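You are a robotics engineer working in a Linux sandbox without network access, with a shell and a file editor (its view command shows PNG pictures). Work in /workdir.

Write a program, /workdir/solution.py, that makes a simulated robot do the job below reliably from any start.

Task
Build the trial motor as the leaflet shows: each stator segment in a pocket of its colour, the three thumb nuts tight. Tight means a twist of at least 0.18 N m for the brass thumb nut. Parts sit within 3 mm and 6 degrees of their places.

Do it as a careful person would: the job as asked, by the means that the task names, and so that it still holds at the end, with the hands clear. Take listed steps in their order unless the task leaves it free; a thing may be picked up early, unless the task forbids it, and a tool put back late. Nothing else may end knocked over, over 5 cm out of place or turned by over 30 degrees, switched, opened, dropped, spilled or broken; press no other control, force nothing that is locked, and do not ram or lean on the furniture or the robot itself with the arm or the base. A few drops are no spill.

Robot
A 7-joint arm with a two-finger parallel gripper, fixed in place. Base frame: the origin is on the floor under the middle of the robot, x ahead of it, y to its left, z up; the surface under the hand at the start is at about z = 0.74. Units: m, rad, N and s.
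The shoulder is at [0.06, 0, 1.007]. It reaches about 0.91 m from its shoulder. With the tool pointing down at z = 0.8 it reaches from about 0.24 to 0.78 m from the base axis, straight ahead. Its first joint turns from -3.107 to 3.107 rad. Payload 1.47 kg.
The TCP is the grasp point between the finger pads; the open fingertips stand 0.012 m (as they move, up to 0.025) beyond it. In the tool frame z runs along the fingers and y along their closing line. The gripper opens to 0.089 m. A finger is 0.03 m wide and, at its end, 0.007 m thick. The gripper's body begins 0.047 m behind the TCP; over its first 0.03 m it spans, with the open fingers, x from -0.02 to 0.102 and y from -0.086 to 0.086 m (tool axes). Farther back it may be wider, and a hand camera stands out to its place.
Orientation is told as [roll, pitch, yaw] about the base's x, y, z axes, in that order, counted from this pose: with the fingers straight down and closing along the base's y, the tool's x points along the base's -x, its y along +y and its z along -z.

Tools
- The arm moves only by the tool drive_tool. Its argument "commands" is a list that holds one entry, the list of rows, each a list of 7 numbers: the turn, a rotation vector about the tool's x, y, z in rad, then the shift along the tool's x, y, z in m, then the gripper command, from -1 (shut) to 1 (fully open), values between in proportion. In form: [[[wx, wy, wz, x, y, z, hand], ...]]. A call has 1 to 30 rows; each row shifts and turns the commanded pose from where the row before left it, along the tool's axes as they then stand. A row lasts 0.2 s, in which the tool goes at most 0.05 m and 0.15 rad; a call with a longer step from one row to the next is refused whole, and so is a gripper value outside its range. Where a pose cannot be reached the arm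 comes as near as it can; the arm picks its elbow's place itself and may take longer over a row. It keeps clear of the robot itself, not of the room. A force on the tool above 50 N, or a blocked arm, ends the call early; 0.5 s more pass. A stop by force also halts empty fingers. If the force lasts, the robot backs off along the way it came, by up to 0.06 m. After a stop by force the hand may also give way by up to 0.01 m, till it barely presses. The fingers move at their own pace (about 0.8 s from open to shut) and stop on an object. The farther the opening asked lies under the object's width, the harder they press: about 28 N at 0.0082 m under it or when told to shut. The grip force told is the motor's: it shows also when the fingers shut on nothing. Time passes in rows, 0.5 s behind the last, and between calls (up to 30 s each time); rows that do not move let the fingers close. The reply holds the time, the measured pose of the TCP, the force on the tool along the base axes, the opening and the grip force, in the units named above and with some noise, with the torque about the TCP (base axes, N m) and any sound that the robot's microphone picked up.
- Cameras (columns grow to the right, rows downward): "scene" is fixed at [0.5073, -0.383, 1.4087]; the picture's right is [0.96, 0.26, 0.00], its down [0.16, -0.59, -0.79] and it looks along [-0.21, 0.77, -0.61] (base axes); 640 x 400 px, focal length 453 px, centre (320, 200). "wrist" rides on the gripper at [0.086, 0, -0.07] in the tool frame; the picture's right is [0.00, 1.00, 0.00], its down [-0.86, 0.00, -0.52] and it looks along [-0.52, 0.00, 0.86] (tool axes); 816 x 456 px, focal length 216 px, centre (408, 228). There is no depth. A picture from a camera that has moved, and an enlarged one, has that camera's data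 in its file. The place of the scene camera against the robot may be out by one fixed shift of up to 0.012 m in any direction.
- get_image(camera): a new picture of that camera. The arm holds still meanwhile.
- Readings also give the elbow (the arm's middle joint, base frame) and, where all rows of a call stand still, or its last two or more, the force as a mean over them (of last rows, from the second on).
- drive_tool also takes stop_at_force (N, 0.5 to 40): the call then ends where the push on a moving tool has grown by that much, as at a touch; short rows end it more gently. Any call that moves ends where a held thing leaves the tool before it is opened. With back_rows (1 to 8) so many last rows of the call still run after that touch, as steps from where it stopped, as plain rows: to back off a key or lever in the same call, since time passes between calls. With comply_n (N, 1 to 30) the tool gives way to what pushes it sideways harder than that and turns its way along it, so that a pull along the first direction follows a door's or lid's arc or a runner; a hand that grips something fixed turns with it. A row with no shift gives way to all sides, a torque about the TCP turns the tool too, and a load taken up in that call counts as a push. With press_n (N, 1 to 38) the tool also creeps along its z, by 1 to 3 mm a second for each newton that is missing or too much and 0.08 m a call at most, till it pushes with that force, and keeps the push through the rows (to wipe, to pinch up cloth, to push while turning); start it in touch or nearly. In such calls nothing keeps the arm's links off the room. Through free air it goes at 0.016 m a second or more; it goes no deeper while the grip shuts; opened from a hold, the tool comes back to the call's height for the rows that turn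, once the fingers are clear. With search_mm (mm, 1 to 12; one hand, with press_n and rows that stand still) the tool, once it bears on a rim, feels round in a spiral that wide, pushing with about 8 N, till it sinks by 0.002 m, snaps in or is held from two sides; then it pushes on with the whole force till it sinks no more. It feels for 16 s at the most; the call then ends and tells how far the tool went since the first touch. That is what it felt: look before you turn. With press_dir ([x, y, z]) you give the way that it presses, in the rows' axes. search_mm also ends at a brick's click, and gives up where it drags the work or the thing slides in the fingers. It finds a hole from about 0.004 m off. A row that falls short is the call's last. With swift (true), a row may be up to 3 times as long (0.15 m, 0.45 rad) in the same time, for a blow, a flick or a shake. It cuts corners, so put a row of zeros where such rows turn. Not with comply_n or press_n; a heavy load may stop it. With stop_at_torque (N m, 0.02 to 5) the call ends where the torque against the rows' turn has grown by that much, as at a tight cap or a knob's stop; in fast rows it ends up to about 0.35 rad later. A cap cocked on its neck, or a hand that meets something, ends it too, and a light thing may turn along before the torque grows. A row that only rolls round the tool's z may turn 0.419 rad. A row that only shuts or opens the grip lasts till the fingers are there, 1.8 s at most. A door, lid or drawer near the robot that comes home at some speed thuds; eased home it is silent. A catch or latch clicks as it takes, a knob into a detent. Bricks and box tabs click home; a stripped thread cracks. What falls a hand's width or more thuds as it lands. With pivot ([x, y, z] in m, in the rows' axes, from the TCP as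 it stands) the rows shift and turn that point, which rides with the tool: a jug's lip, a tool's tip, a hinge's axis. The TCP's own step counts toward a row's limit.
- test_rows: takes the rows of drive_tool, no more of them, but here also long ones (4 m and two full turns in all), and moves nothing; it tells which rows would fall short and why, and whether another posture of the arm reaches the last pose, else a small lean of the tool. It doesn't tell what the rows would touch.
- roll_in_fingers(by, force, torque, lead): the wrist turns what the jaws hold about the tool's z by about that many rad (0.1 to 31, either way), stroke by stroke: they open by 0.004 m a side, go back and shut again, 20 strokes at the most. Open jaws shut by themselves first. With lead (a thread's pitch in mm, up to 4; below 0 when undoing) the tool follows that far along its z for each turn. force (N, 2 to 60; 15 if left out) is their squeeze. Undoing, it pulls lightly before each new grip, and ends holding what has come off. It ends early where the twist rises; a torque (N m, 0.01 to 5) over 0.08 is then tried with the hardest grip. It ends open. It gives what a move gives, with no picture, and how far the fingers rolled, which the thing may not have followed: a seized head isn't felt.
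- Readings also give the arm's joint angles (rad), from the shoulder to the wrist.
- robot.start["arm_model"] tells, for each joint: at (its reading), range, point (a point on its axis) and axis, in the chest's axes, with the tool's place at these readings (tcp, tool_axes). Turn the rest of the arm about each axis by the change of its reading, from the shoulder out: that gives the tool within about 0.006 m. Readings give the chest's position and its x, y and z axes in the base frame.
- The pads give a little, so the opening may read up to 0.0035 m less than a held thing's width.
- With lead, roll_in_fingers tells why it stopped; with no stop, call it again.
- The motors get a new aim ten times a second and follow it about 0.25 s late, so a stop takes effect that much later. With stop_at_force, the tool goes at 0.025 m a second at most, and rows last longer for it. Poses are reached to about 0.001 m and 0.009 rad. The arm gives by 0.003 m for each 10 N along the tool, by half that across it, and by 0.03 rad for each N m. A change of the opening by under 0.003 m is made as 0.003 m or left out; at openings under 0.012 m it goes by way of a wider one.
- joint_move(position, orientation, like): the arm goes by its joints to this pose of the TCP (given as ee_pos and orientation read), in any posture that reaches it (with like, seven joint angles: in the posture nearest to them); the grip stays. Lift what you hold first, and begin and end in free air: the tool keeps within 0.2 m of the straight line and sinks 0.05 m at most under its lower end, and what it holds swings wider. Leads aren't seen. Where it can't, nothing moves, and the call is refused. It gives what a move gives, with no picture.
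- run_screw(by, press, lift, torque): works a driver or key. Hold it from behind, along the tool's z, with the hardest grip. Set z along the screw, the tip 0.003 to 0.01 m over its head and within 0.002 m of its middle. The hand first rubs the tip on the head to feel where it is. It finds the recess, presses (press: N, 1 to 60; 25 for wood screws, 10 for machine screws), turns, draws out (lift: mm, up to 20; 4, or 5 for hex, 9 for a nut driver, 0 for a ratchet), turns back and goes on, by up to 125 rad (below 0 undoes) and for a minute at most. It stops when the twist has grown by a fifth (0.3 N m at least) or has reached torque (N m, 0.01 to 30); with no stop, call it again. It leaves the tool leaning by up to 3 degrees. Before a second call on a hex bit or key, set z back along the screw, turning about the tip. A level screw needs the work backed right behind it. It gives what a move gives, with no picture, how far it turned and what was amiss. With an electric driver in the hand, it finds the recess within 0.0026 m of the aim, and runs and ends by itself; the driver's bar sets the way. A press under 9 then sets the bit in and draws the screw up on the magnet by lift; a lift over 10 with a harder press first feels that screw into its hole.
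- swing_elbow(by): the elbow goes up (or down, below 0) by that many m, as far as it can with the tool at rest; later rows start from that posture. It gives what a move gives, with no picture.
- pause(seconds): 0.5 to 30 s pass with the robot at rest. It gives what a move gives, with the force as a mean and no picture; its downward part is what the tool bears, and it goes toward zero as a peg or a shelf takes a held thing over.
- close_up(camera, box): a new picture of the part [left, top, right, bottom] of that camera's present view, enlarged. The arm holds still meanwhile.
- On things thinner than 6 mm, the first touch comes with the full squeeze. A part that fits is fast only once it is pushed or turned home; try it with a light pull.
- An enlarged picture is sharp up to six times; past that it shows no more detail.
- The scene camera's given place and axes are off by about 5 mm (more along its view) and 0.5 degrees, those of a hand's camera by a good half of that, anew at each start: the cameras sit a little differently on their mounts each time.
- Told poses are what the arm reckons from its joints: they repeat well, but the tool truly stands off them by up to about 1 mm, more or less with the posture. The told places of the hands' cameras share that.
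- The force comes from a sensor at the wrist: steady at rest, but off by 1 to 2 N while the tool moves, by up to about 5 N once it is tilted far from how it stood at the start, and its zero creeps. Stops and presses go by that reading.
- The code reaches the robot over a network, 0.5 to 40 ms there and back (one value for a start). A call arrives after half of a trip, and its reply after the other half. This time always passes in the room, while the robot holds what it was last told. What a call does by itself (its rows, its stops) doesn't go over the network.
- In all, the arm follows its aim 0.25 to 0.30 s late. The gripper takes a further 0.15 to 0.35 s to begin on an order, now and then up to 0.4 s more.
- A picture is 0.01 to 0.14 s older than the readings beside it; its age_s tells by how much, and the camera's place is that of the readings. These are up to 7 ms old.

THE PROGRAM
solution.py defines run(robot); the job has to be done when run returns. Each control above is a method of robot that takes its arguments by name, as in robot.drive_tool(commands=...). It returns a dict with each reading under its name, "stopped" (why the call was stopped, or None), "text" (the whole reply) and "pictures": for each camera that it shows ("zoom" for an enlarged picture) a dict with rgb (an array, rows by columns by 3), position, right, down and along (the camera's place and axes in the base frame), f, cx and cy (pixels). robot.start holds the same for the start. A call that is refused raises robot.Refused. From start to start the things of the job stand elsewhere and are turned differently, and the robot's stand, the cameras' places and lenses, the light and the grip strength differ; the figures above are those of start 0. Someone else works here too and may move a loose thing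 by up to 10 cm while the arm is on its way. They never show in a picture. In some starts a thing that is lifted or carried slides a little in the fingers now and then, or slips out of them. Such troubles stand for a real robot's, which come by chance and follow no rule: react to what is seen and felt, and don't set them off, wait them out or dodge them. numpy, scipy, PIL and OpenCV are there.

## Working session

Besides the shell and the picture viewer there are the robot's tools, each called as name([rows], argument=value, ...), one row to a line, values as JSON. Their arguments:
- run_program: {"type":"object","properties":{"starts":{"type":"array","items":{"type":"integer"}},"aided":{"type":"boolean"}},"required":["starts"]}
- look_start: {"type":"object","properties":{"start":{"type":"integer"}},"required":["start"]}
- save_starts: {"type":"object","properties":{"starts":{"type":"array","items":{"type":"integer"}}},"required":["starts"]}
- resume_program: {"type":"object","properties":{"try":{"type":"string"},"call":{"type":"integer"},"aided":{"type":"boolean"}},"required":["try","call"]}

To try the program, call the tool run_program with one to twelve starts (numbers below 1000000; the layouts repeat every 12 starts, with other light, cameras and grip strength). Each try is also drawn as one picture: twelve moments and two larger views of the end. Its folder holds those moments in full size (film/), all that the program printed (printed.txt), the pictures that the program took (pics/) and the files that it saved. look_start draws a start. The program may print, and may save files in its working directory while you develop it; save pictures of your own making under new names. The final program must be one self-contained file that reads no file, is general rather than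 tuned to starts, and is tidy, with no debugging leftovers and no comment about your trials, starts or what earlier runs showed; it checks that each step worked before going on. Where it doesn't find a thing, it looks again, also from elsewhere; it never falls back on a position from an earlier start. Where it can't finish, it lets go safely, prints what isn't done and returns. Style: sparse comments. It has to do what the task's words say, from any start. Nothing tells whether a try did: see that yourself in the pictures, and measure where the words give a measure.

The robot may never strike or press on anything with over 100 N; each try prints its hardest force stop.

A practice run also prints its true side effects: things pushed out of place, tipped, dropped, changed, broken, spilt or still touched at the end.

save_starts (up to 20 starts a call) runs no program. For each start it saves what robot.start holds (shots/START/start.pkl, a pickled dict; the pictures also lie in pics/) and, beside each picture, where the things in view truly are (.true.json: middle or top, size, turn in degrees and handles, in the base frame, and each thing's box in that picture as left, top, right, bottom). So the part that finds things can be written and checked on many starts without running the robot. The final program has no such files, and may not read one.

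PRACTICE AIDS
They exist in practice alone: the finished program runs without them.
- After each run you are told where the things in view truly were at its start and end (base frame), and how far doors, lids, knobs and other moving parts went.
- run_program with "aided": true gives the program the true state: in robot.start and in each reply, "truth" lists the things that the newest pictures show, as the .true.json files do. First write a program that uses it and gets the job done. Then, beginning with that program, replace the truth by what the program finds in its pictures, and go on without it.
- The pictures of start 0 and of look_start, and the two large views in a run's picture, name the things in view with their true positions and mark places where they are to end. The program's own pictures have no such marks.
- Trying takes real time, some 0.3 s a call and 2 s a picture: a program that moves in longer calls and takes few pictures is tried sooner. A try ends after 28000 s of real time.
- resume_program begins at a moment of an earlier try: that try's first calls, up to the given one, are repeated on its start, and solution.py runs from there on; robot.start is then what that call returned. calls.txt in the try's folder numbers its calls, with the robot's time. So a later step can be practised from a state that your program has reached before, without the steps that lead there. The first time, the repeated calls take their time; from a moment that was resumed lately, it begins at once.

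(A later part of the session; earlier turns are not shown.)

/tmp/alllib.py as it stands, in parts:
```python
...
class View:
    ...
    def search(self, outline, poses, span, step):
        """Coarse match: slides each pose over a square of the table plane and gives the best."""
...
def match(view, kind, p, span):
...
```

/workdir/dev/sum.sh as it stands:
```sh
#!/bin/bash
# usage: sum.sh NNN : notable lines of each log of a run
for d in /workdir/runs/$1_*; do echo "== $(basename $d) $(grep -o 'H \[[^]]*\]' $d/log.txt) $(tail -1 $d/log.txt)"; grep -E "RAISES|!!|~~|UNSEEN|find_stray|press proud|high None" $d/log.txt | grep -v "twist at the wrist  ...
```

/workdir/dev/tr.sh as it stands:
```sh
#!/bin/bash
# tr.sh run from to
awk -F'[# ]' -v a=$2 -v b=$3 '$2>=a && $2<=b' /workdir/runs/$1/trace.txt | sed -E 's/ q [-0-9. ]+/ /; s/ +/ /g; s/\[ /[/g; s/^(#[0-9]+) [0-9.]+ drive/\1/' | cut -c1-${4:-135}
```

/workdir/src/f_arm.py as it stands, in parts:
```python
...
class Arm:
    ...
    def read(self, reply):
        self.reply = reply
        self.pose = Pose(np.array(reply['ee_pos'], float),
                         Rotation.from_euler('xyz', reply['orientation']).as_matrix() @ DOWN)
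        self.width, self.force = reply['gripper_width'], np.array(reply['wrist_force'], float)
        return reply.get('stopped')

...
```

run_program(starts=[1063,1064,1065,1066,1067,1068,1069,1070,1071,1072,1073,1074])

```text
start 1063: the program ran to its end; ended at 1704 s after 654 calls; force stops 0; side effects: none; picture: runs/068_start1063/film.png
truly, at the start (base frame, m): trial motor housing middle [0.414, 0.414, 0.794], turned -45.0 degrees; red stator segment middle [0.238, 0.634, 0.762], turned 121.0 degrees; yellow stator segment middle [0.321, 0.57, 0.762], turned 26.0 degrees; blue stator segment middle [0.502, 0.554, 0.762], turned -83.0 degrees; red stator segment middle [0.313, 0.287, 0.762], turned -131.0 degrees; yellow stator segment middle [0.433, 0.667, 0.762], turned 62.0 degrees; blue stator segment middle [0.137, 0.628, 0.762], turned 50.0 degrees; red stator segment middle [0.281, 0.382, 0.762], turned 45.0 degrees; yellow stator segment middle [0.028, 0.658, 0.762], turned 42.0 degrees; blue stator segment middle [0.184, 0.516, 0.762], turned 130.0 degrees; motor bearing middle [0.035, 0.563, 0.748], turned 45.0 degrees; motor bearing middle [0.574, 0.285, 0.748], turned 141.0 degrees; magnet rotor middle [0.691, 0.284, 0.799], turned -120.0 degrees; terminal ring middle [0.47, 0.207, 0.749], turned -30.0 degrees; three-armed end shield middle [0.606, 0.422, 0.749], turned -113.0 degrees; white spacer middle [0.645, 0.137, 0.748], turned 85.0 degrees
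truly, at the end (base frame, m): trial motor housing middle [0.414, 0.414, 0.794], turned -45.0 degrees; red stator segment middle [0.443, 0.443, 0.792], turned -45.0 degrees; yellow stator segment middle [0.377, 0.397, 0.792], turned 115.0 degrees; blue stator segment middle [0.455, 0.417, 0.792], turned -85.0 degrees; yellow stator segment middle [0.448, 0.39, 0.792], turned -125.0 degrees; blue stator segment middle [0.39, 0.447, 0.792], turned 34.0 degrees; red stator segment middle [0.375, 0.424, 0.792], turned 75.0 degrees; blue stator segment middle [0.397, 0.377, 0.792], turned 155.0 degrees; motor bearing middle [0.414, 0.414, 0.852], turned -2.0 degrees; magnet rotor middle [0.414, 0.414, 0.819], turned -95.0 degrees; terminal ring middle [0.426, 0.41, 0.822], turned -45.0 degrees; three-armed end shield middle [0.404, 0.405, 0.843], turned -165.0 degrees; white spacer middle [0.346, 0.407, 0.826], turned 129.0 degrees; brass thumb nut middle [0.442, 0.474, 0.848], turned 120.0 degrees; brass thumb nut middle [0.452, 0.359, 0.848], turned 95.0 degrees; brass thumb nut middle [0.347, 0.408, 0.848], turned -94.0 degrees
Trying again, as the red is not between the fingers.
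The motor is built, and its nuts are tight.

start 1064: the program ran to its end; ended at 1693 s after 687 calls; force stops 0; side effects: none; picture: runs/068_start1064/film.png
truly, at the start (base frame, m): trial motor housing middle [0.535, 0.15, 0.794], turned -90.0 degrees; red stator segment middle [0.39, 0.239, 0.762], turned -167.0 degrees; yellow stator segment middle [0.393, 0.515, 0.762], turned -66.0 degrees; blue stator segment middle [0.7, 0.512, 0.762], turned -126.0 degrees; red stator segment middle [0.398, 0.361, 0.762], turned 118.0 degrees; yellow stator segment middle [0.412, 0.447, 0.762], turned 129.0 degrees; blue stator segment middle [0.329, 0.266, 0.762], turned -111.0 degrees; red stator segment middle [0.507, 0.294, 0.762], turned -22.0 degrees; yellow stator segment middle [0.615, 0.443, 0.762], turned 127.0 degrees; blue stator segment middle [0.601, 0.292, 0.762], turned -130.0 degrees; motor bearing middle [0.69, 0.344, 0.748], turned -75.0 degrees; motor bearing middle [0.578, 0.366, 0.748], turned 47.0 degrees; magnet rotor middle [0.367, 0.046, 0.799], turned 28.0 degrees; terminal ring middle [0.463, -0.117, 0.749], turned 2.0 degrees; three-armed end shield middle [0.643, -0.043, 0.749], turned -118.0 degrees; white spacer middle [0.538, -0.227, 0.748], turned -30.0 degrees
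truly, at the end (base frame, m): trial motor housing middle [0.535, 0.15, 0.794], turned -90.0 degrees; yellow stator segment middle [0.542, 0.109, 0.792], turned -170.0 degrees; blue stator segment middle [0.542, 0.19, 0.792], turned -10.0 degrees; yellow stator segment middle [0.497, 0.164, 0.792], turned 70.0 degrees; blue stator segment middle [0.567, 0.123, 0.792], turned -130.0 degrees; red stator segment middle [0.576, 0.15, 0.792], turned -90.0 degrees; yellow stator segment middle [0.566, 0.177, 0.792], turned -50.0 degrees; blue stator segment middle [0.497, 0.136, 0.792], turned 110.0 degrees; motor bearing middle [0.535, 0.15, 0.852], turned -77.0 degrees; magnet rotor middle [0.535, 0.15, 0.819], turned 31.0 degrees; terminal ring middle [0.542, 0.161, 0.822], turned 30.0 degrees; three-armed end shield middle [0.541, 0.138, 0.843], turned -90.0 degrees; white spacer middle [0.598, 0.173, 0.826], turned -128.0 degrees; brass thumb nut middle [0.484, 0.193, 0.848], turned -166.0 degrees; brass thumb nut middle [0.523, 0.084, 0.848], turned 127.0 degrees; brass thumb nut middle [0.598, 0.173, 0.848], turned -171.0 degrees
Trying again, as the red has left the fingers.
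Trying again, as the red is not between the fingers.
Trying again, as the red has left the fingers.
The motor is built, and its nuts are tight.

start 1065: the program ran to its end; ended at 1685 s after 685 calls; force stops 0; side effects: none; picture: runs/068_start1065/film.png
truly, at the start (base frame, m): trial motor housing middle [0.449, 0.308, 0.794], turned -45.0 degrees; red stator segment middle [0.539, 0.501, 0.762], turned -23.0 degrees; yellow stator segment middle [0.202, 0.599, 0.762], turned 13.0 degrees; blue stator segment middle [0.313, 0.519, 0.762], turned 129.0 degrees; red stator segment middle [0.581, 0.423, 0.762], turned 39.0 degrees; yellow stator segment middle [0.242, 0.504, 0.762], turned 30.0 degrees; blue stator segment middle [0.124, 0.418, 0.762], turned -175.0 degrees; red stator segment middle [0.119, 0.577, 0.762], turned 20.0 degrees; yellow stator segment middle [0.392, 0.448, 0.762], turned -146.0 degrees; blue stator segment middle [0.194, 0.341, 0.762], turned 38.0 degrees; motor bearing middle [0.151, 0.507, 0.748], turned 105.0 degrees; motor bearing middle [0.341, 0.206, 0.748], turned 152.0 degrees; magnet rotor middle [0.64, -0.07, 0.799], turned 6.0 degrees; terminal ring middle [0.474, 0.077, 0.749], turned -10.0 degrees; three-armed end shield middle [0.658, 0.209, 0.749], turned -29.0 degrees; white spacer middle [0.709, 0.092, 0.748], turned 141.0 degrees
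truly, at the end (base frame, m): trial motor housing middle [0.449, 0.308, 0.794], turned -45.0 degrees; red stator segment middle [0.478, 0.337, 0.792], turned -45.0 degrees; yellow stator segment middle [0.452, 0.349, 0.792], turned -5.0 degrees; blue stator segment middle [0.432, 0.271, 0.792], turned 155.0 degrees; red stator segment middle [0.459, 0.269, 0.792], turned -165.0 degrees; yellow stator segment middle [0.413, 0.291, 0.792], turned 115.0 degrees; blue stator segment middle [0.426, 0.342, 0.792], turned 35.0 degrees; red stator segment middle [0.41, 0.318, 0.792], turned 75.0 degrees; yellow stator segment middle [0.482, 0.285, 0.792], turned -125.0 degrees; blue stator segment middle [0.49, 0.312, 0.792], turned -85.0 degrees; motor bearing middle [0.45, 0.308, 0.852], turned 68.0 degrees; magnet rotor middle [0.45, 0.308, 0.819], turned 47.0 degrees; terminal ring middle [0.446, 0.321, 0.822], turned 75.0 degrees; three-armed end shield middle [0.462, 0.304, 0.843], turned -45.0 degrees; white spacer middle [0.478, 0.369, 0.826], turned -116.0 degrees; brass thumb nut middle [0.477, 0.368, 0.848], turned 73.0 degrees
Trying again, as the blue has left the fingers.
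Trying again, as the nut has left the fingers.
The motor is built, and its nuts are tight.

start 1066: the program ran to its end; ended at 1613 s after 629 calls; force stops 0; side effects: none; picture: runs/068_start1066/film.png
truly, at the start (base frame, m): trial motor housing middle [0.449, 0.449, 0.794], turned -45.0 degrees; red stator segment middle [0.232, 0.708, 0.762], turned 140.0 degrees; yellow stator segment middle [0.178, 0.624, 0.762], turned -15.0 degrees; blue stator segment middle [0.306, 0.516, 0.762], turned -53.0 degrees; red stator segment middle [0.374, 0.553, 0.762], turned 150.0 degrees; yellow stator segment middle [0.158, 0.792, 0.762], turned -141.0 degrees; blue stator segment middle [0.564, 0.513, 0.762], turned -120.0 degrees; red stator segment middle [0.068, 0.689, 0.762], turned -83.0 degrees; yellow stator segment middle [0.438, 0.611, 0.762], turned -70.0 degrees; blue stator segment middle [0.262, 0.598, 0.762], turned -66.0 degrees; motor bearing middle [0.14, 0.501, 0.748], turned 81.0 degrees; motor bearing middle [0.263, 0.381, 0.748], turned -53.0 degrees; magnet rotor middle [0.831, 0.161, 0.799], turned -123.0 degrees; terminal ring middle [0.531, 0.247, 0.749], turned -137.0 degrees; three-armed end shield middle [0.644, 0.393, 0.749], turned -42.0 degrees; white spacer middle [0.735, -0.012, 0.748], turned 59.0 degrees
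truly, at the end (base frame, m): trial motor housing middle [0.449, 0.449, 0.794], turned -45.0 degrees; red stator segment middle [0.41, 0.46, 0.792], turned 75.0 degrees; yellow stator segment middle [0.453, 0.49, 0.792], turned -5.0 degrees; blue stator segment middle [0.432, 0.412, 0.792], turned 156.0 degrees; red stator segment middle [0.459, 0.41, 0.792], turned -165.0 degrees; yellow stator segment middle [0.413, 0.432, 0.792], turned 115.0 degrees; blue stator segment middle [0.426, 0.483, 0.792], turned 35.0 degrees; red stator segment middle [0.478, 0.478, 0.792], turned -45.0 degrees; yellow stator segment middle [0.483, 0.425, 0.792], turned -126.0 degrees; blue stator segment middle [0.49, 0.453, 0.792], turned -85.0 degrees; motor bearing middle [0.449, 0.449, 0.852], turned 43.0 degrees; magnet rotor middle [0.449, 0.449, 0.819], turned -108.0 degrees; terminal ring middle [0.439, 0.441, 0.822], turned -165.0 degrees; three-armed end shield middle [0.461, 0.444, 0.843], turned -45.0 degrees; white spacer middle [0.478, 0.51, 0.826], turned 107.0 degrees; white spacer middle [0.488, 0.395, 0.826], turned 89.0 degrees
The motor is built, and its nuts are tight.

start 1067: the program ran to its end; ended at 1573 s after 601 calls; force stops 0; side effects: none; picture: runs/068_start1067/film.png
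truly, at the start (base frame, m): trial motor housing middle [0.414, 0.414, 0.794], turned -45.0 degrees; red stator segment middle [0.247, 0.491, 0.762], turned 47.0 degrees; yellow stator segment middle [0.284, 0.691, 0.762], turned 11.0 degrees; blue stator segment middle [0.373, 0.692, 0.762], turned 157.0 degrees; red stator segment middle [0.122, 0.695, 0.762], turned -52.0 degrees; yellow stator segment middle [0.496, 0.496, 0.762], turned -33.0 degrees; blue stator segment middle [0.192, 0.414, 0.762], turned 89.0 degrees; red stator segment middle [0.337, 0.556, 0.762], turned -137.0 degrees; yellow stator segment middle [0.13, 0.54, 0.762], turned -91.0 degrees; blue stator segment middle [0.427, 0.602, 0.762], turned -24.0 degrees; motor bearing middle [0.117, 0.469, 0.748], turned -120.0 degrees; motor bearing middle [0.323, 0.635, 0.748], turned -67.0 degrees; magnet rotor middle [0.797, 0.163, 0.799], turned 37.0 degrees; terminal ring middle [0.423, 0.241, 0.749], turned 138.0 degrees; three-armed end shield middle [0.598, 0.351, 0.749], turned 120.0 degrees; white spacer middle [0.491, 0.065, 0.748], turned 36.0 degrees
truly, at the end (base frame, m): trial motor housing middle [0.414, 0.414, 0.794], turned -45.0 degrees; yellow stator segment middle [0.377, 0.396, 0.792], turned 115.0 degrees; blue stator segment middle [0.396, 0.377, 0.792], turned 155.0 degrees; red stator segment middle [0.442, 0.443, 0.792], turned -45.0 degrees; yellow stator segment middle [0.417, 0.454, 0.792], turned -5.0 degrees; blue stator segment middle [0.391, 0.447, 0.792], turned 35.0 degrees; red stator segment middle [0.424, 0.374, 0.792], turned -165.0 degrees; yellow stator segment middle [0.447, 0.39, 0.792], turned -125.0 degrees; blue stator segment middle [0.455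, 0.417, 0.792], turned -85.0 degrees; motor bearing middle [0.414, 0.414, 0.852], turned -158.0 degrees; magnet rotor middle [0.414, 0.414, 0.819], turned 66.0 degrees; terminal ring middle [0.405, 0.406, 0.822], turned -165.0 degrees; three-armed end shield middle [0.404, 0.405, 0.843], turned -165.0 degrees; white spacer middle [0.452, 0.359, 0.826], turned 72.0 degrees; white spacer middle [0.442, 0.474, 0.826], turned 137.0 degrees; brass thumb nut middle [0.442, 0.474, 0.848], turned 160.0 degrees
The motor is built, and its nuts are tight.

start 1068: the program ran to its end; ended at 1598 s after 620 calls; force stops 0; side effects: none; picture: runs/068_start1068/film.png
truly, at the start (base frame, m): trial motor housing middle [0.308, 0.449, 0.794], turned -45.0 degrees; red stator segment middle [0.45, 0.518, 0.762], turned -33.0 degrees; yellow stator segment middle [0.125, 0.451, 0.762], turned -56.0 degrees; blue stator segment middle [0.125, 0.668, 0.762], turned -125.0 degrees; red stator segment middle [0.214, 0.609, 0.762], turned -87.0 degrees; yellow stator segment middle [0.214, 0.704, 0.762], turned -6.0 degrees; blue stator segment middle [-0.052, 0.567, 0.762], turned -65.0 degrees; red stator segment middle [0.091, 0.533, 0.762], turned 35.0 degrees; yellow stator segment middle [0.347, 0.639, 0.762], turned -59.0 degrees; blue stator segment middle [0.052, 0.685, 0.762], turned -120.0 degrees; motor bearing middle [0.02, 0.504, 0.748], turned 162.0 degrees; motor bearing middle [0.237, 0.367, 0.748], turned 118.0 degrees; magnet rotor middle [0.629, 0.214, 0.799], turned 55.0 degrees; terminal ring middle [0.337, 0.265, 0.749], turned 153.0 degrees; three-armed end shield middle [0.506, 0.388, 0.749], turned 25.0 degrees; white spacer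 middle [0.463, 0.162, 0.748], turned 165.0 degrees
truly, at the end (base frame, m): trial motor housing middle [0.308, 0.449, 0.794], turned -45.0 degrees; red stator segment middle [0.336, 0.477, 0.792], turned -45.0 degrees; yellow stator segment middle [0.341, 0.426, 0.792], turned -125.0 degrees; red stator segment middle [0.318, 0.41, 0.792], turned -165.0 degrees; blue stator segment middle [0.348, 0.452, 0.792], turned -85.0 degrees; red stator segment middle [0.269, 0.459, 0.792], turned 75.0 degrees; yellow stator segment middle [0.311, 0.49, 0.792], turned -5.0 degrees; blue stator segment middle [0.284, 0.483, 0.792], turned 36.0 degrees; motor bearing middle [0.308, 0.449, 0.852], turned 132.0 degrees; magnet rotor middle [0.308, 0.45, 0.819], turned 101.0 degrees; terminal ring middle [0.299, 0.441, 0.822], turned -165.0 degrees; three-armed end shield middle [0.305, 0.462, 0.843], turned 75.0 degrees; white spacer middle [0.336, 0.51, 0.826], turned -66.0 degrees; white spacer middle [0.346, 0.394, 0.826], turned -40.0 degrees; brass thumb nut middle [0.336, 0.51, 0.848], turned -48.0 degrees; brass thumb nut middle [0.241, 0.443, 0.848], turned -13.0 degrees
The motor is built, and its nuts are tight.

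start 1069: the program ran to its end; ended at 1645 s after 626 calls; force stops 0; side effects: none; picture: runs/068_start1069/film.png
truly, at the start (base frame, m): trial motor housing middle [0.535, 0.15, 0.794], turned -90.0 degrees; red stator segment middle [0.42, 0.212, 0.762], turned -99.0 degrees; yellow stator segment middle [0.383, 0.305, 0.762], turned -13.0 degrees; blue stator segment middle [0.502, 0.421, 0.762], turned -105.0 degrees; red stator segment middle [0.569, 0.39, 0.762], turned 73.0 degrees; yellow stator segment middle [0.426, 0.424, 0.762], turned -61.0 degrees; blue stator segment middle [0.607, 0.588, 0.762], turned 0.0 degrees; red stator segment middle [0.411, 0.585, 0.762], turned -130.0 degrees; yellow stator segment middle [0.461, 0.318, 0.762], turned -121.0 degrees; blue stator segment middle [0.653, 0.437, 0.762], turned 59.0 degrees; motor bearing middle [0.645, 0.244, 0.748], turned 135.0 degrees; motor bearing middle [0.339, 0.195, 0.748], turned 38.0 degrees; magnet rotor middle [0.811, -0.165, 0.799], turned -84.0 degrees; terminal ring middle [0.392, 0.06, 0.749], turned 0.0 degrees; three-armed end shield middle [0.58, -0.021, 0.749], turned -162.0 degrees; white spacer middle [0.648, -0.147, 0.748], turned 160.0 degrees
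truly, at the end (base frame, m): trial motor housing middle [0.535, 0.15, 0.794], turned -90.0 degrees; red stator segment middle [0.576, 0.15, 0.792], turned -90.0 degrees; yellow stator segment middle [0.543, 0.109, 0.792], turned -171.0 degrees; blue stator segment middle [0.566, 0.123, 0.792], turned -129.0 degrees; red stator segment middle [0.514, 0.185, 0.792], turned 30.0 degrees; yellow stator segment middle [0.566, 0.176, 0.792], turned -51.0 degrees; blue stator segment middle [0.497, 0.136, 0.792], turned 109.0 degrees; red stator segment middle [0.514, 0.115, 0.792], turned 150.0 degrees; yellow stator segment middle [0.496, 0.164, 0.792], turned 70.0 degrees; blue stator segment middle [0.542, 0.19, 0.792], turned -10.0 degrees; motor bearing middle [0.535, 0.15, 0.852], turned 128.0 degrees; magnet rotor middle [0.535, 0.15, 0.819], turned -51.0 degrees; terminal ring middle [0.542, 0.161, 0.822], turned 30.0 degrees; three-armed end shield middle [0.541, 0.138, 0.843], turned -90.0 degrees; white spacer middle [0.523, 0.084, 0.826], turned 169.0 degrees; white spacer middle [0.598, 0.173, 0.826], turned -91.0 degrees
Trying again, as the spacer is not between the fingers.
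The motor is built, and its nuts are tight.

start 1070: the program ran to its end; ended at 1617 s after 641 calls; force stops 0; side effects: none; picture: runs/068_start1070/film.png
truly, at the start (base frame, m): trial motor housing middle [0.535, 0.1, 0.794], turned -90.0 degrees; red stator segment middle [0.366, 0.419, 0.762], turned 145.0 degrees; yellow stator segment middle [0.513, -0.013, 0.762], turned -9.0 degrees; blue stator segment middle [0.616, 0.497, 0.762], turned 85.0 degrees; red stator segment middle [0.671, 0.002, 0.762], turned 11.0 degrees; yellow stator segment middle [0.571, 0.215, 0.762], turned -71.0 degrees; blue stator segment middle [0.73, 0.344, 0.762], turned 114.0 degrees; red stator segment middle [0.691, 0.253, 0.762], turned 108.0 degrees; yellow stator segment middle [0.645, 0.155, 0.762], turned -159.0 degrees; blue stator segment middle [0.47, 0.323, 0.762], turned -43.0 degrees; motor bearing middle [0.464, 0.391, 0.748], turned -99.0 degrees; motor bearing middle [0.673, 0.068, 0.748], turned 46.0 degrees; magnet rotor middle [0.605, -0.379, 0.799], turned -174.0 degrees; terminal ring middle [0.394, -0.2, 0.749], turned 33.0 degrees; three-armed end shield middle [0.573, -0.133, 0.749], turned -92.0 degrees; white spacer middle [0.333, 0.032, 0.748], turned 121.0 degrees
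truly, at the end (base frame, m): trial motor housing middle [0.535, 0.1, 0.794], turned -90.0 degrees; yellow stator segment middle [0.496, 0.114, 0.792], turned 71.0 degrees; blue stator segment middle [0.542, 0.14, 0.792], turned -11.0 degrees; red stator segment middle [0.515, 0.134, 0.792], turned 30.0 degrees; yellow stator segment middle [0.566, 0.126, 0.792], turned -50.0 degrees; blue stator segment middle [0.497, 0.086, 0.792], turned 110.0 degrees; red stator segment middle [0.576, 0.1, 0.792], turned -90.0 degrees; yellow stator segment middle [0.542, 0.059, 0.792], turned -170.0 degrees; blue stator segment middle [0.566, 0.073, 0.792], turned -130.0 degrees; motor bearing middle [0.535, 0.1, 0.852], turned 53.0 degrees; magnet rotor middle [0.535, 0.1, 0.819], turned -124.0 degrees; terminal ring middle [0.542, 0.11, 0.822], turned 30.0 degrees; three-armed end shield middle [0.541, 0.088, 0.843], turned -90.0 degrees; white spacer middle [0.599, 0.122, 0.826], turned 130.0 degrees; white spacer middle [0.484, 0.142, 0.826], turned 159.0 degrees; brass thumb nut middle [0.598, 0.123, 0.848], turned -47.0 degrees
The motor is built, and its nuts are tight.

start 1071: the program ran to its end; ended at 1521 s after 609 calls; force stops 0; side effects: none; picture: runs/068_start1071/film.png
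truly, at the start (base frame, m): trial motor housing middle [0.343, 0.414, 0.794], turned -45.0 degrees; red stator segment middle [0.237, 0.575, 0.762], turned -95.0 degrees; yellow stator segment middle [0.164, 0.405, 0.762], turned 5.0 degrees; blue stator segment middle [0.303, 0.651, 0.762], turned -120.0 degrees; red stator segment middle [0.015, 0.536, 0.762], turned -1.0 degrees; yellow stator segment middle [0.161, 0.664, 0.762], turned -103.0 degrees; blue stator segment middle [0.101, 0.598, 0.762], turned 105.0 degrees; red stator segment middle [0.049, 0.678, 0.762], turned 76.0 degrees; yellow stator segment middle [0.422, 0.539, 0.762], turned 176.0 degrees; blue stator segment middle [0.196, 0.719, 0.762], turned -165.0 degrees; motor bearing middle [0.37, 0.571, 0.748], turned -39.0 degrees; motor bearing middle [0.223, 0.275, 0.748], turned 78.0 degrees; magnet rotor middle [0.542, 0.034, 0.799], turned -17.0 degrees; terminal ring middle [0.448, 0.214, 0.749], turned 51.0 degrees; three-armed end shield middle [0.542, 0.337, 0.749], turned -137.0 degrees; white spacer middle [0.601, 0.132, 0.748], turned 35.0 degrees
truly, at the end (base frame, m): trial motor housing middle [0.343, 0.414, 0.794], turned -45.0 degrees; red stator segment middle [0.354, 0.375, 0.792], turned -165.0 degrees; yellow stator segment middle [0.346, 0.454, 0.792], turned -5.0 degrees; blue stator segment middle [0.383, 0.417, 0.792], turned -85.0 degrees; red stator segment middle [0.372, 0.443, 0.792], turned -45.0 degrees; yellow stator segment middle [0.306, 0.397, 0.792], turned 115.0 degrees; blue stator segment middle [0.32, 0.447, 0.792], turned 35.0 degrees; red stator segment middle [0.303, 0.424, 0.792], turned 75.0 degrees; yellow stator segment middle [0.376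, 0.39, 0.792], turned -125.0 degrees; blue stator segment middle [0.326, 0.377, 0.792], turned 155.0 degrees; motor bearing middle [0.343, 0.415, 0.852], turned 80.0 degrees; magnet rotor middle [0.343, 0.414, 0.819], turned 29.0 degrees; terminal ring middle [0.339, 0.425, 0.822], turned 75.0 degrees; three-armed end shield middle [0.334, 0.405, 0.843], turned -165.0 degrees; white spacer middle [0.371, 0.475, 0.826], turned 99.0 degrees; white spacer middle [0.381, 0.359, 0.826], turned 38.0 degrees
The motor is built, and its nuts are tight.

start 1072: the program ran to its end; ended at 1862 s after 766 calls; force stops 0; side effects: none; picture: runs/068_start1072/film.png
truly, at the start (base frame, m): trial motor housing middle [0.484, 0.343, 0.794], turned -45.0 degrees; red stator segment middle [0.339, 0.413, 0.762], turned -72.0 degrees; yellow stator segment middle [0.213, 0.519, 0.762], turned -130.0 degrees; blue stator segment middle [0.324, 0.263, 0.762], turned -44.0 degrees; red stator segment middle [0.603, 0.466, 0.762], turned -136.0 degrees; yellow stator segment middle [0.193, 0.459, 0.762], turned -129.0 degrees; blue stator segment middle [0.103, 0.446, 0.762], turned 134.0 degrees; red stator segment middle [0.368, 0.565, 0.762], turned -141.0 degrees; yellow stator segment middle [0.489, 0.516, 0.762], turned 56.0 degrees; blue stator segment middle [0.324, 0.609, 0.762], turned 2.0 degrees; motor bearing middle [0.569, 0.418, 0.748], turned -106.0 degrees; motor bearing middle [0.386, 0.46, 0.748], turned 59.0 degrees; magnet rotor middle [0.874, 0.324, 0.799], turned -164.0 degrees; terminal ring middle [0.542, 0.129, 0.749], turned -55.0 degrees; three-armed end shield middle [0.704, 0.262, 0.749], turned -62.0 degrees; white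 spacer middle [0.724, -0.041, 0.748], turned -99.0 degrees
truly, at the end (base frame, m): trial motor housing middle [0.484, 0.343, 0.794], turned -45.0 degrees; red stator segment middle [0.513, 0.372, 0.792], turned -45.0 degrees; yellow stator segment middle [0.517, 0.32, 0.792], turned -125.0 degrees; blue stator segment middle [0.525, 0.346, 0.792], turned -85.0 degrees; red stator segment middle [0.495, 0.304, 0.792], turned -165.0 degrees; yellow stator segment middle [0.447, 0.326, 0.792], turned 115.0 degrees; blue stator segment middle [0.467, 0.306, 0.792], turned 155.0 degrees; yellow stator segment middle [0.488, 0.384, 0.792], turned -5.0 degrees; blue stator segment middle [0.461, 0.377, 0.792], turned 35.0 degrees; motor bearing middle [0.484, 0.343, 0.852], turned -109.0 degrees; magnet rotor middle [0.484, 0.343, 0.819], turned -138.0 degrees; terminal ring middle [0.497, 0.34, 0.822], turned -45.0 degrees; three-armed end shield middle [0.497, 0.339, 0.843], turned -45.0 degrees; white spacer middle [0.513, 0.404, 0.826], turned 22.0 degrees; brass thumb nut middle [0.523, 0.288, 0.848], turned -171.0 degrees; brass thumb nut middle [0.418, 0.337, 0.848], turned 23.0 degrees
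Trying again, as the bearing has left the fingers.
Trying again, as the bearing is not between the fingers.
Trying again, as the red has left the fingers.
Trying again, as the red has left the fingers.
Trying again, as the spacer has left the fingers.
Trying again, as the nut has left the fingers.
The motor is built, and its nuts are tight.

start 1073: the program ran to its end; ended at 1266 s after 655 calls; force stops 0; side effects: tm rotor on the floor; picture: runs/068_start1073/film.png
truly, at the start (base frame, m): trial motor housing middle [0.449, 0.449, 0.794], turned -45.0 degrees; red stator segment middle [0.292, 0.509, 0.762], turned 128.0 degrees; yellow stator segment middle [0.173, 0.702, 0.762], turned 10.0 degrees; blue stator segment middle [0.401, 0.794, 0.762], turned 98.0 degrees; red stator segment middle [0.106, 0.622, 0.762], turned 162.0 degrees; yellow stator segment middle [0.337, 0.619, 0.762], turned 100.0 degrees; blue stator segment middle [0.476, 0.64, 0.762], turned -105.0 degrees; red stator segment middle [0.35, 0.386, 0.762], turned 20.0 degrees; yellow stator segment middle [0.324, 0.722, 0.762], turned 125.0 degrees; blue stator segment middle [0.127, 0.536, 0.762], turned -103.0 degrees; motor bearing middle [0.253, 0.399, 0.748], turned 95.0 degrees; motor bearing middle [0.361, 0.291, 0.748], turned -135.0 degrees; magnet rotor middle [0.853, 0.196, 0.764], turned -125.0 degrees; terminal ring middle [0.555, 0.22, 0.749], turned 35.0 degrees; three-armed end shield middle [0.708, 0.354, 0.749], turned 36.0 degrees; white spacer middle [0.651, 0.143, 0.748], turned -12.0 degrees
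truly, at the end (base frame, m): trial motor housing middle [0.449, 0.449, 0.794], turned -45.0 degrees; red stator segment middle [0.41, 0.46, 0.792], turned 75.0 degrees; yellow stator segment middle [0.452, 0.489, 0.792], turned -5.0 degrees; blue stator segment middle [0.426, 0.483, 0.792], turned 35.0 degrees; red stator segment middle [0.46, 0.409, 0.792], turned -165.0 degrees; yellow stator segment middle [0.412, 0.432, 0.792], turned 115.0 degrees; blue stator segment middle [0.432, 0.412, 0.792], turned 155.0 degrees; red stator segment middle [0.477, 0.477, 0.792], turned -45.0 degrees; yellow stator segment middle [0.482, 0.426, 0.792], turned -125.0 degrees; blue stator segment middle [0.49, 0.452, 0.792], turned -84.0 degrees; motor bearing middle [0.449, 0.449, 0.77], turned 126.0 degrees; motor bearing middle [0.426, 0.225, 0.748], turned -143.0 degrees; terminal ring middle [0.555, 0.22, 0.749], turned 35.0 degrees; three-armed end shield middle [0.708, 0.354, 0.749], turned 36.0 degrees; white spacer middle [0.651, 0.143, 0.748], turned -12.0 degrees; white spacer middle [0.706, 0.142, 0.748], turned -103.0 degrees
Trying again, as the red has left the fingers.
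Trying again, as the red has left the fingers.
Trying again, as the red has left the fingers.
Trying again, as the rotor has left the fingers.
Trying again, as the rotor is not found in reach.
Stopped, as no rotor part is found. Not done: rotor, ring, spacer, spacer, spacer, shield, bearing, nut, nut, nut, tightening the nuts and checking the shaft.

start 1074: the program ran to its end; ended at 1991 s after 823 calls; force stops 0; side effects: none; picture: runs/068_start1074/film.png
truly, at the start (base frame, m): trial motor housing middle [0.378, 0.449, 0.794], turned -45.0 degrees; red stator segment middle [0.221, 0.427, 0.762], turned -35.0 degrees; yellow stator segment middle [0.294, 0.251, 0.762], turned -129.0 degrees; blue stator segment middle [0.015, 0.661, 0.762], turned -30.0 degrees; red stator segment middle [0.333, 0.675, 0.762], turned 76.0 degrees; yellow stator segment middle [0.175, 0.39, 0.762], turned -96.0 degrees; blue stator segment middle [0.445, 0.589, 0.762], turned 31.0 degrees; red stator segment middle [0.16, 0.811, 0.762], turned 131.0 degrees; yellow stator segment middle [0.258, 0.725, 0.762], turned 5.0 degrees; blue stator segment middle [0.484, 0.542, 0.762], turned -9.0 degrees; motor bearing middle [0.281, 0.346, 0.748], turned -173.0 degrees; motor bearing middle [0.16, 0.53, 0.748], turned 113.0 degrees; magnet rotor middle [0.788, 0.199, 0.764], turned -119.0 degrees; terminal ring middle [0.431, 0.208, 0.749], turned -177.0 degrees; three-armed end shield middle [0.573, 0.37, 0.749], turned -73.0 degrees; white spacer middle [0.724, 0.355, 0.748], turned -71.0 degrees
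truly, at the end (base frame, m): trial motor housing middle [0.378, 0.449, 0.794], turned -45.0 degrees; red stator segment middle [0.407, 0.479, 0.792], turned -45.0 degrees; yellow stator segment middle [0.381, 0.49, 0.792], turned -5.0 degrees; blue stator segment middle [0.42, 0.453, 0.792], turned -85.0 degrees; red stator segment middle [0.338, 0.46, 0.792], turned 76.0 degrees; yellow stator segment middle [0.412, 0.426, 0.792], turned -124.0 degrees; blue stator segment middle [0.355, 0.483, 0.792], turned 35.0 degrees; red stator segment middle [0.389, 0.409, 0.792], turned -165.0 degrees; yellow stator segment middle [0.341, 0.432, 0.792], turned 115.0 degrees; blue stator segment middle [0.361, 0.412, 0.792], turned 155.0 degrees; motor bearing middle [0.378, 0.45, 0.852], turned 88.0 degrees; magnet rotor middle [0.378, 0.45, 0.819], turned -176.0 degrees; terminal ring middle [0.37, 0.44, 0.822], turned -165.0 degrees; three-armed end shield middle [0.391, 0.446, 0.843], turned -45.0 degrees; white spacer middle [0.407, 0.51, 0.826], turned -61.0 degrees; brass thumb nut middle [0.407, 0.51, 0.848], turned 146.0 degrees
Trying again, as the rotor does not sit right.
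Trying again, as the rotor does not sit right.
Trying again, as the nut is not between the fingers.
The motor is built, and its nuts are tight.
```

```bash
cd /workdir; dev/sum.sh 068 150 8; echo; awk '/---- rotor/{f=1} f' runs/068_start1073/log.txt | cut -c1-190 | head -24
```

```text
== 068_start1063 H [414.3 414.4 739.9] cpu 48
#132 t242 take RAISES the red is not between the fingers [276.7 390.3 790.6] w50.8
== 068_start1064 H [534.6 150.4 739.9] cpu 64
#141 t253 take RAISES the red is not between the fingers [356.7 363.3 773.3] w60.5
#194 t356 inspect red 0.45 high None 
== 068_start1065 H [449.  307.9 739.8] cpu 54
#198 t339 inspect yellow 0.15 high None 
   ~~ #549 heard: thud
== 068_start1066 H [449.2 449.4 739.9] cpu 45
== 068_start1067 H [413.5 413.1 739.8] cpu 43
== 068_start1068 H [307.4 449.  740.5] cpu 44
#186 t314 inspect yellow 0.17 high None 
== 068_start1069 H [534.9 149.7 739.5] cpu 46
#381 t690 take RAISES the spacer is not between the fingers [ 711.3 -155.6  773.1] w30.7
== 068_start1070 H [534.9  99.9 740.1] cpu 44
#304 t525 inspect blue 0.18 high None 
== 068_start1071 H [343.1 413.8 740. ] cpu 43
#160 t274 inspect yellow 0.18 high None 
== 068_start1072 H [483.9 342.4 739.2] cpu 91
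#69 t142 take RAISES the bearing is not between the fingers [386.3 464.6 773.5] w47.7
== 068_start1073 H [449.6 448.6 739.6] cpu 153
#125 t225 inspect red 0.07 high None 
#139 t251 find_stray [316.4 432.5 738.6] size [57.6 46.5 56.6] 
   ~~ #441 heard: thud
#654 t1262 approach RAISES the rotor is not found in reach [363.6 415.5 953.7] w88.8
== 068_start1074 H [378.  447.9 739.4] cpu 74
#328 t595 inspect rotor 0.39 high None 
#339 t611 press proud 16.8 rotor 14N
#340 t611 inspect rotor 0.44 high None 
#353 t631 press proud 8.7 rotor 18N
#354 t631 inspect rotor 0.18 high None 
#367 t650 press proud 16.6 rotor 22N
#368 t650 inspect rotor 0.41 high None 
#385 t674 press proud 8.9 rotor 26N

#432 ---- rotor
#434 t824 notice rot/0/98(853,195) nut83(845,168) | 11
#434 t824 approach rot/0/98(853,195) lean 0.80 tw 0.9 cost 1.6 open 64 suits 0 rights () 
#439 t836 take w46.8 F[-1.3  0.2 -4.7] q[-0.7 -0.1  1.3]
   !! #440 drive_tool stopped in row 27: the held thing left the tool; the commanded pose is now the measured one
#440 t841 put_down RAISES the rotor has left the fingers [175.5 492.1 846.6] w36.7
   ~~ #441 heard: thud
#443 t850 notice  | 10
   joint_move #445 [ 1.2  0.1  0.1  1.7 -0.   1.3 -1.7]
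#448 t866 notice  | 10
   fit area -742 start [449.6 442.9 766.6] tilt 1
#452 t872 find_stray none
#452 ---- rotor
   joint_move #466 [ 0.2 -0.1 -0.1  2.  -0.   1.3  1.6]
#470 t899 take_stock 9 shi90(703,341) rin100(550,208) bea100(426,224) nut91(452,307) nut91(605,103) nut100(845,167) spa100(563,77) spa100(651,141) spa100(706,140) sta74(751,260) leaflet [688
   fit area -735 start [398.6 448.6 850.6] tilt 16
#476 t915 find_stray none
   joint_move #479 [ 1.7  0.1  0.   1.6 -0.   1.4  1.6]
   joint_move #492 [-0.2  0.1 -0.   1.6  0.   1.4  1.6]
#494 t945 take_stock 9 shi94(703,341) rin100(550,208) bea100(425,224) nut/0/93(606,109) nut88(845,168) nut86(453,308) spa98(651,142) spa98(705,140) spa100(564,78) sta98(750,260) leaflet [688
   fit area -619 start [449.6 448.6 798.6] tilt 2
#500 t962 find_stray none
   joint_move #504 [ 1.9 -0.3 -0.   2.1 -0.   1.3 -1.6]
   joint_move #513 [ 0.7 -0.3 -0.1  2.1 -0.   1.3 -1.5]
```

```bash
cd /workdir && awk '/---- rotor/{f=1} /---- ring/{f=0} f' runs/068_start1074/log.txt | cut -c1-190 | head -70
```

```text
#298 ---- rotor
#300 t528 notice rot/0/68(787,196) spa100(818,308) | 10
#300 t528 approach rot/0/68(787,196) lean 0.35 tw 0.8 cost 0.7 open 64 suits 0 rights () 
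#304 t538 take w47.3 F[ 0.3  0.  -4.4] q[-0.2 -0.2  1. ]
#308 t552 put_down rot/0/100(175,395) q[ 0.4  0.3 -0.3]
#310 t555 notice rot/0/66(175,395) | 10
#310 t555 approach rot/0/66(175,395) lean 0.52 tw -0.0 cost 0.0 open 28 suits 1 rights () 
#316 t568 take w11.5 F[ 0.3  0.2 -4.2] q[ 0.4 -0.2  0.1]
#318 t574 measure_load  0.00>0.75 d[14.  -1.  29.4] r[ 0.1 23.7  0.7] w11.5 
#320 t577 measure_load  0.53>0.54 d[-0.6  0.1 -0. ] r[-0.   0.  -0.2] w11.5 
#322 t584 foot 29.9 F[ 1.4  1.1 -2.7]
   joint_move #326 [ 0.9  0.1  0.   1.7 -0.   1.3  0.4]
#328 t595 inspect rotor 0.39 high None 
#336 t607 push left 21.9 w0.0
#339 t611 press proud 16.8 rotor 14N
#340 t611 inspect rotor 0.44 high None 
#350 t627 push left 13.8 w0.0
#353 t631 press proud 8.7 rotor 18N
#354 t631 inspect rotor 0.18 high None 
#364 t646 push left 21.6 w0.0
#367 t650 press proud 16.6 rotor 22N
#368 t650 inspect rotor 0.41 high None 
#382 t670 push left 13.8 w0.0
#385 t674 press proud 8.9 rotor 26N
#387 t676 notice shi71(563,377) rin100(441,212) | 10
#390 t684 notice bea100(161,528) | 10
   fit area 830 start [386.5 450.8 826.4] tilt 10
#396 t692 find_stray [379.8 449.1 772.7] size [ 50.4  52.1 118.2] 
#403 t710 take w12.0 F[ 0.   0.1 -4.4] q[ 0.1 -0.  -0.1]
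#407 t722 put_down rot/-1/100(244,555) q[ 0.2 -0.1  0.1]
#407 ---- rotor
#409 t724 notice rot/0/93(277,630) bea100(160,528) | 11
#411 t727 notice rot/0/75(275,630) | 11
#411 t727 approach rot/0/75(275,630) lean 0.00 tw 0.1 cost 0.0 open 64 suits 0 rights () 
#417 t739 take w47.3 F[ 0.3  0.6 -4.2] q[ 0.2 -0.1  0.2]
#422 t752 put_down rot/0/100(283,286) q[0.  0.  0.6]
#424 t754 notice rot/0/68(285,287) | 11
#424 t754 approach rot/0/68(285,287) lean 0.52 tw 0.5 cost 0.0 open 28 suits 1 rights () 
#429 t766 take w11.5 F[ 0.2  0.2 -4.3] q[-0.1  0.2  0.3]
#431 t772 measure_load  0.00>0.66 d[12.4 -1.2 28.3] r[ 0.1 22.6  0.8] w11.5 
#433 t775 measure_load  0.68>0.68 d[ 0.3 -2.4  0. ] r[0.  0.  1.7] w11.5 
#436 t783 foot 29.3 F[ 0.   1.5 -3.5]
#440 t789 inspect rotor 0.17 high None 
#444 t800 press proud -6.0 rotor 14N
   joint_move #446 [ 0.9  0.1  0.1  1.7 -0.   1.3 -0.1]
#448 t808 notice shi73(563,377) rin99(441,212) | 11
#451 t816 notice bea100(161,528) | 11
   fit area 768 start [378.  453.6 834.4] tilt 14
#455 t822 find_stray [376.7 451.4 772. ] size [ 49.   53.7 117.4] 
#460 t839 take w12.0 F[ 0.5  0.3 -4.5] q[-0.1  0.  -0.8]
#464 t851 put_down rot/-1/100(245,365) q[ 0.1  0.  -0.7]
#464 ---- rotor
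#466 t853 notice rot/0/85(222,440) | 12
#468 t856 notice rot/0/78(220,440) | 12
#468 t856 approach rot/0/78(220,440) lean 0.52 tw -0.7 cost 0.0 open 28 suits 1 rights () 
#474 t869 take w11.5 F[ 0.4  0.4 -2.6] q[ 0.1 -0.3 -0.4]
#476 t876 measure_load  0.00>0.62 d[-11.7  -1.5 -31.5] r[  0.2 -15.1   0.8] w11.5 
#478 t878 measure_load  0.49>0.71 d[12.   1.7 38.5] r[-0.  19.8 -0.8] w11.5 
#480 t881 measure_load  0.66>0.67 d[ 0.4 -1.   0.1] r[0.  0.1 0.3] w11.5 
#483 t889 foot 21.9 F[ 0.5  0.4 -4.1]
#487 t896 inspect rotor 0.95 high -2.0 
```

```bash
cd /workdir && cat > dev/s3.py <<'E'
import glob,re,collections,numpy as np
def runs():
    for f in sorted(glob.glob('/workdir/runs/0*/log.txt')):
        n=int(f.split('/')[-2][:3])
        if n in (43,45,46,47,48,50,51,62) or n>=67: yield f
for f in runs():
    L=open(f).read().split('\n'); on=False; out=[]
    for l in L:
        if '---- rotor' in l: on=True
        elif '----' in l: on=False
        if not on: continue
        if ' approach rot' in l: out.append('A'+('L' if 'rot/' in l else 'S')+l.split('suits ')[1][0])
        elif 'measure_load' in l: m=re.search(r'>([\d.]+) d.* r\[ *(\S+) +(\S+)',l); out.append('m%s/%.0f'%(m.group(1)[1:],float(m.group(3))) if m else 'm?')
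        elif ' foot ' in l: out.append('f'+l.split()[3])
        elif 'press proud' in l: out.append('P'+l.split()[4])
        elif 'inspect' in l: out.append('i'+l.split()[6])
        elif 'left the fingers' in l or 'left the tool' in l: out.append('SLIP')
        elif 'find_stray' in l and 'none' not in l: out.append('STRAY')
    s=' '.join(out)
    if 'AL' in s or 'P' in s or s.count('f')>1: print(f.split('/')[-2][:3],f.split('/')[-2][-4:],s[:330])
E
python3 dev/s3.py
```

```text
043 1001 AL0 AL1 m.71/16 m.88/1 f20.2 i-2.2 P-0.2
043 1002 AL0 AL1 SLIP SLIP AL1 m.75/22 m.60/-0 f23.1 i-1.6
043 1003 AS1 m.00/0 f20.0 i-2.0 P-0.2
043 1005 AS1 m.98/-0 f21.8 i-2.0 P-0.6
045 1009 AS1 SLIP AL0 AL1 SLIP
046 1008 AS1 m.00/-0 f21.7 i-3.0 P-0.1
046 1013 AL0 AL1 m.90/12 m.88/-0 f22.1 i-3.0 P-0.1
046 1014 AL0 AL1 m.88/21 m.88/-0 f21.3 i-0.9
046 1015 AS1 m.98/-0 f21.1 i-2.0 P0.0
047 1018 AS1 m.83/0 f22.6 i-2.8 P-5.7 STRAY AS1 m.99/0 f28.2 iNone P-0.1
047 1019 AS1 m.98/-0 f21.0 i-2.0 P0.1
048 1025 AL0 AL1 m.75/21 m.72/0 f35.7 m.62/0 f51.2 m.68/4 m.60/0 f44.3 m.47/0 AS1 SLIP AL0 AL1 m.90/18 m.94/0 f23.0 i-1.3
048 1026 AL0 AL1 m.96/15 m.96/-0 f21.8 i-2.1
050 1037 AL0 AL1 m.71/11 m.67/0 f38.7 m.70/-0 f38.4 m.71/-1 f38.8 m.71/-0 f37.8 m.62/-0 f26.9 i-2.0
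050 1038 AL0 AL1 m.81/20 m.83/-0 f21.0 i-1.7
050 1044 AS1 m.00/-0 f20.2 iNone P-5.4 STRAY AS1 m.99/2 f19.8 i-1.2
051 1049 AL0 AL1 m.81/17 m.98/-0 f21.0 i-1.3
051 1050 AL0 AL1 m.60/20 m.60/-26 m.72/24 m.72/-0 f22.4 i-3.0
062 1049 AL0 AL1 m.90/14 m.94/-0 f20.5 i-0.5
067 1049 AL0 AL1 m.88/18 m.88/0 f21.9 i-1.9
067 1061 AL0 AL1 m.94/16 m.94/-0 f20.4 i-2.4
067 1062 AL0 AL1 m.71/12 m.73/0 f38.8 m.64/-0 f38.0 m.60/-0 f36.7 m.58/-0 f37.5 m.60/-0 f25.1 i-2.3
068 1073 AL0 SLIP SLIP
068 1074 AL0 AL1 m.75/24 m.54/0 f29.9 iNone P16.8 iNone P8.7 iNone P16.6 iNone P8.9 STRAY AL0 AL1 m.66/23 m.68/0 f29.3 iNone P-6.0 STRAY AL1 m.62/-15 m.71/20 m.67/0 f21.9 i-2.0
```

```bash
cd /workdir && cat > dev/s4.py <<'E'
import glob,re,collections,numpy as np
rows=[]
for f in sorted(glob.glob('/workdir/runs/0*/log.txt')):
    n=int(f.split('/')[-2][:3])
    if not (n in (43,45,46,47,48,50,51,62) or n>=67): continue
    try: T={int(l.split()[0][1:]):l for l in open(f.replace('log.txt','trace.txt'))}
    except: continue
    L=open(f).read().split('\n'); kind=None
    pos=lambda l:np.array(re.search(r'\[([^\]]*)\]',l).group(1).split(),float)
    for i,l in enumerate(L):
        m=re.match(r'#\d+ ---- (\w+)',l)
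        if m: kind=m.group(1)
        m=re.match(r'   !! #(\d+) drive_tool stopped in row (\d+): the held',l)
        if not m: continue
        c,row=int(m.group(1)),int(m.group(2)); p=pos(T[c]); p0=pos(T[max(k for k in T if k<c)])
        moved=np.hypot(*(p-p0)[:2]); found=None
        for l2 in L[i+1:i+14]:
            if ' approach ' in l2 or ' take ' in l2: break
            c2=[(int(a),int(b),k) for k,a,b in re.findall(r'(%s[/\d]*)\((-?\d+),(-?\d+)\)'%kind[:3],l2) if '/' in k or kind in('bearing','rotor','ring','shield')]
            if 'find_stray [' in l2: q=pos(l2); c2=[(q[0],q[1],'stray')]
            if c2: found=min(c2,key=lambda q:np.hypot(q[0]-p[0],q[1]-p[1])); break
        rows.append(('seg' if kind in('red','yellow','blue') else kind,moved,p[2]-740,found and np.hypot(found[0]-p[0],found[1]-p[1]),found and found[2]=='stray'))
for k in sorted({r[0] for r in rows}):
    for name,sel in (('slow',lambda r:r[1]<25),('fast',lambda r:r[1]>=25)):
        v=[r for r in rows if r[0]==k and sel(r)]
        print(k,name,len(v),'strays',sum(bool(r[4]) for r in v),'dist',sorted(int(r[3]) for r in v if r[3] is not None))
E
python3 dev/s4.py; dev/tr.sh 068_start1073 436 442 | cut -c1-150
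```

```text
bearing slow 17 strays 0 dist [2, 3, 29, 30]
bearing fast 11 strays 0 dist [26, 34, 37, 48, 50, 62, 62, 71, 74, 77, 79]
nut slow 14 strays 0 dist [21, 43, 46]
nut fast 11 strays 3 dist [24, 60, 69, 84, 94, 165, 165, 179]
rotor slow 1 strays 0 dist []
rotor fast 4 strays 0 dist [104, 114]
seg slow 43 strays 1 dist [1, 16, 31, 40, 40, 42, 43, 46, 48, 48, 52, 54, 56, 57, 58, 60, 66, 70, 70]
seg fast 43 strays 4 dist [5, 6, 9, 20, 21, 36, 45, 47, 49, 53, 53, 60, 66, 67, 70, 71, 71, 77, 77, 78, 81, 83, 84, 85, 90, 93, 96, 97, 107, 110, 120, 129, 131, 135, 148, 157, 183]
shield slow 4 strays 0 dist [5, 6, 13, 15]
shield fast 1 strays 0 dist [62]
spacer slow 2 strays 0 dist [33, 38]
spacer fast 8 strays 0 dist [30, 89, 99, 118, 292, 648]
#436 2 [829.1 213.2 822.8] [-0.2 46. 145.3] F [-0.9 0. 0.5] T [3. -6. 5.] w63.6 g0 
#437 18 [829.8 212. 779.5] [-0.1 46. 145.3] F [-1.3 -0.2 0.4] T [4. -10. 9.] w63.6 g0 
#438 1 [829.8 212.1 779.8] [-0.2 46. 145.3] F [-1.6 -0.2 0.5] T [4. -12. 8.] w46.8 g28 
#439 9 [828.9 212. 823.2] [-0.1 45.8 145.4] F [-1.3 0.2 -4.7] T [1. -9. 6.] w46.8 g28 
#440 29 [175.5 492.1 846.6] [0.3 46.1 -102.6] F [-1.2 0.2 0. ] T [-2. -14. -13.] w36.7 g0 stopped in row 27: the held thing left the to
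#441 6 [176. 491.4 929.3] [0.1 46. -102.8] F [-1.2 0.2 0. ] T [-1. -13. -14.] w0.0 g22 
#442 25 [224.6 480.3 939. ] [0.1 0.2 -13.2] F [-1.1 -0.2 0.2] T [3. -18. -1.] w88.8 g0 
```

```bash
cd /workdir && python3 - <<'E'
import glob,re
for f in sorted(glob.glob('/workdir/runs/0*/log.txt')):
    n=int(f.split('/')[-2][:3])
    if not (n in (43,45,46,47,48,50,51,62) or n>=67): continue
    for blk in re.split(r'#\d+ ---- ',open(f).read())[1:]:
        k=blk.split()[0]; p=[float(x) for x in re.findall(r'press proud (\S+) %s [1-9]'%k,blk)]
        if k!='bearing' and p and (len(p)>1 or abs(p[0])>1.5): print(f.split('/')[-2],k,p)
E
grep -n "def swing" -A16 src/f_arm.py | head -5; cat dev/resume.sh; grep -E "^(32[0-9]) " runs/068_start1074/calls.txt | cut -c1-100; cut -c1-12 runs/068_start1074/states.txt | tr '\n' ' '
```

```text
068_start1074 rotor [16.8, 8.7, 16.6, 8.9]
068_start1074 rotor [-6.0]
102:    def swing(self, a, b, step=.04, turn=.13):
103-        """A path round the base that starts and ends softly; the hand tips over only in the arm's plane."""
104-        a, b = self.polar(a), self.polar(b)
105-        knots = np.array([a, a, b, b])
106-        if abs(a[4] - b[4]) > .3:
#!/bin/bash
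# usage: resume.sh run call [stop_after] [extra.py]: builds a solution that carries on from the state saved at that call
cd /workdir
echo "STATE=_json.loads('''$(grep "^$2 " runs/$1/states.txt | tail -1 | cut -d' ' -f2-)'''); FIRST=$2; STOP_AFTER=${3:-99}" > /tmp/state.py
dev/build.sh dev/log.py /tmp/state.py $4
320 576.8 s close_up
321 578.6 s drive_tool
322 584.2 s drive_tool
323 585.5 s drive_tool
324 587.1 s drive_tool
325 588.8 s drive_tool
326 592.9 s joint_move
327 595.4 s drive_tool
328 595.4 s close_up
329 596.9 s drive_tool
37 {"mount": 74 {"mount": 91 {"mount": 126 {"mount" 160 {"mount" 178 {"mount" 197 {"mount" 232 {"mount" 252 {"mount" 278 {"mount" 298 {"mount" 407 {"mount" 464 {"mount" 491 {"mount" 516 {"mount" 538 {"mount" 572 {"mount" 604 {"mount" 624 {"mount" 678 {"mount" 706 {"mount" 715 {"mount" 748 {"mount" 
```

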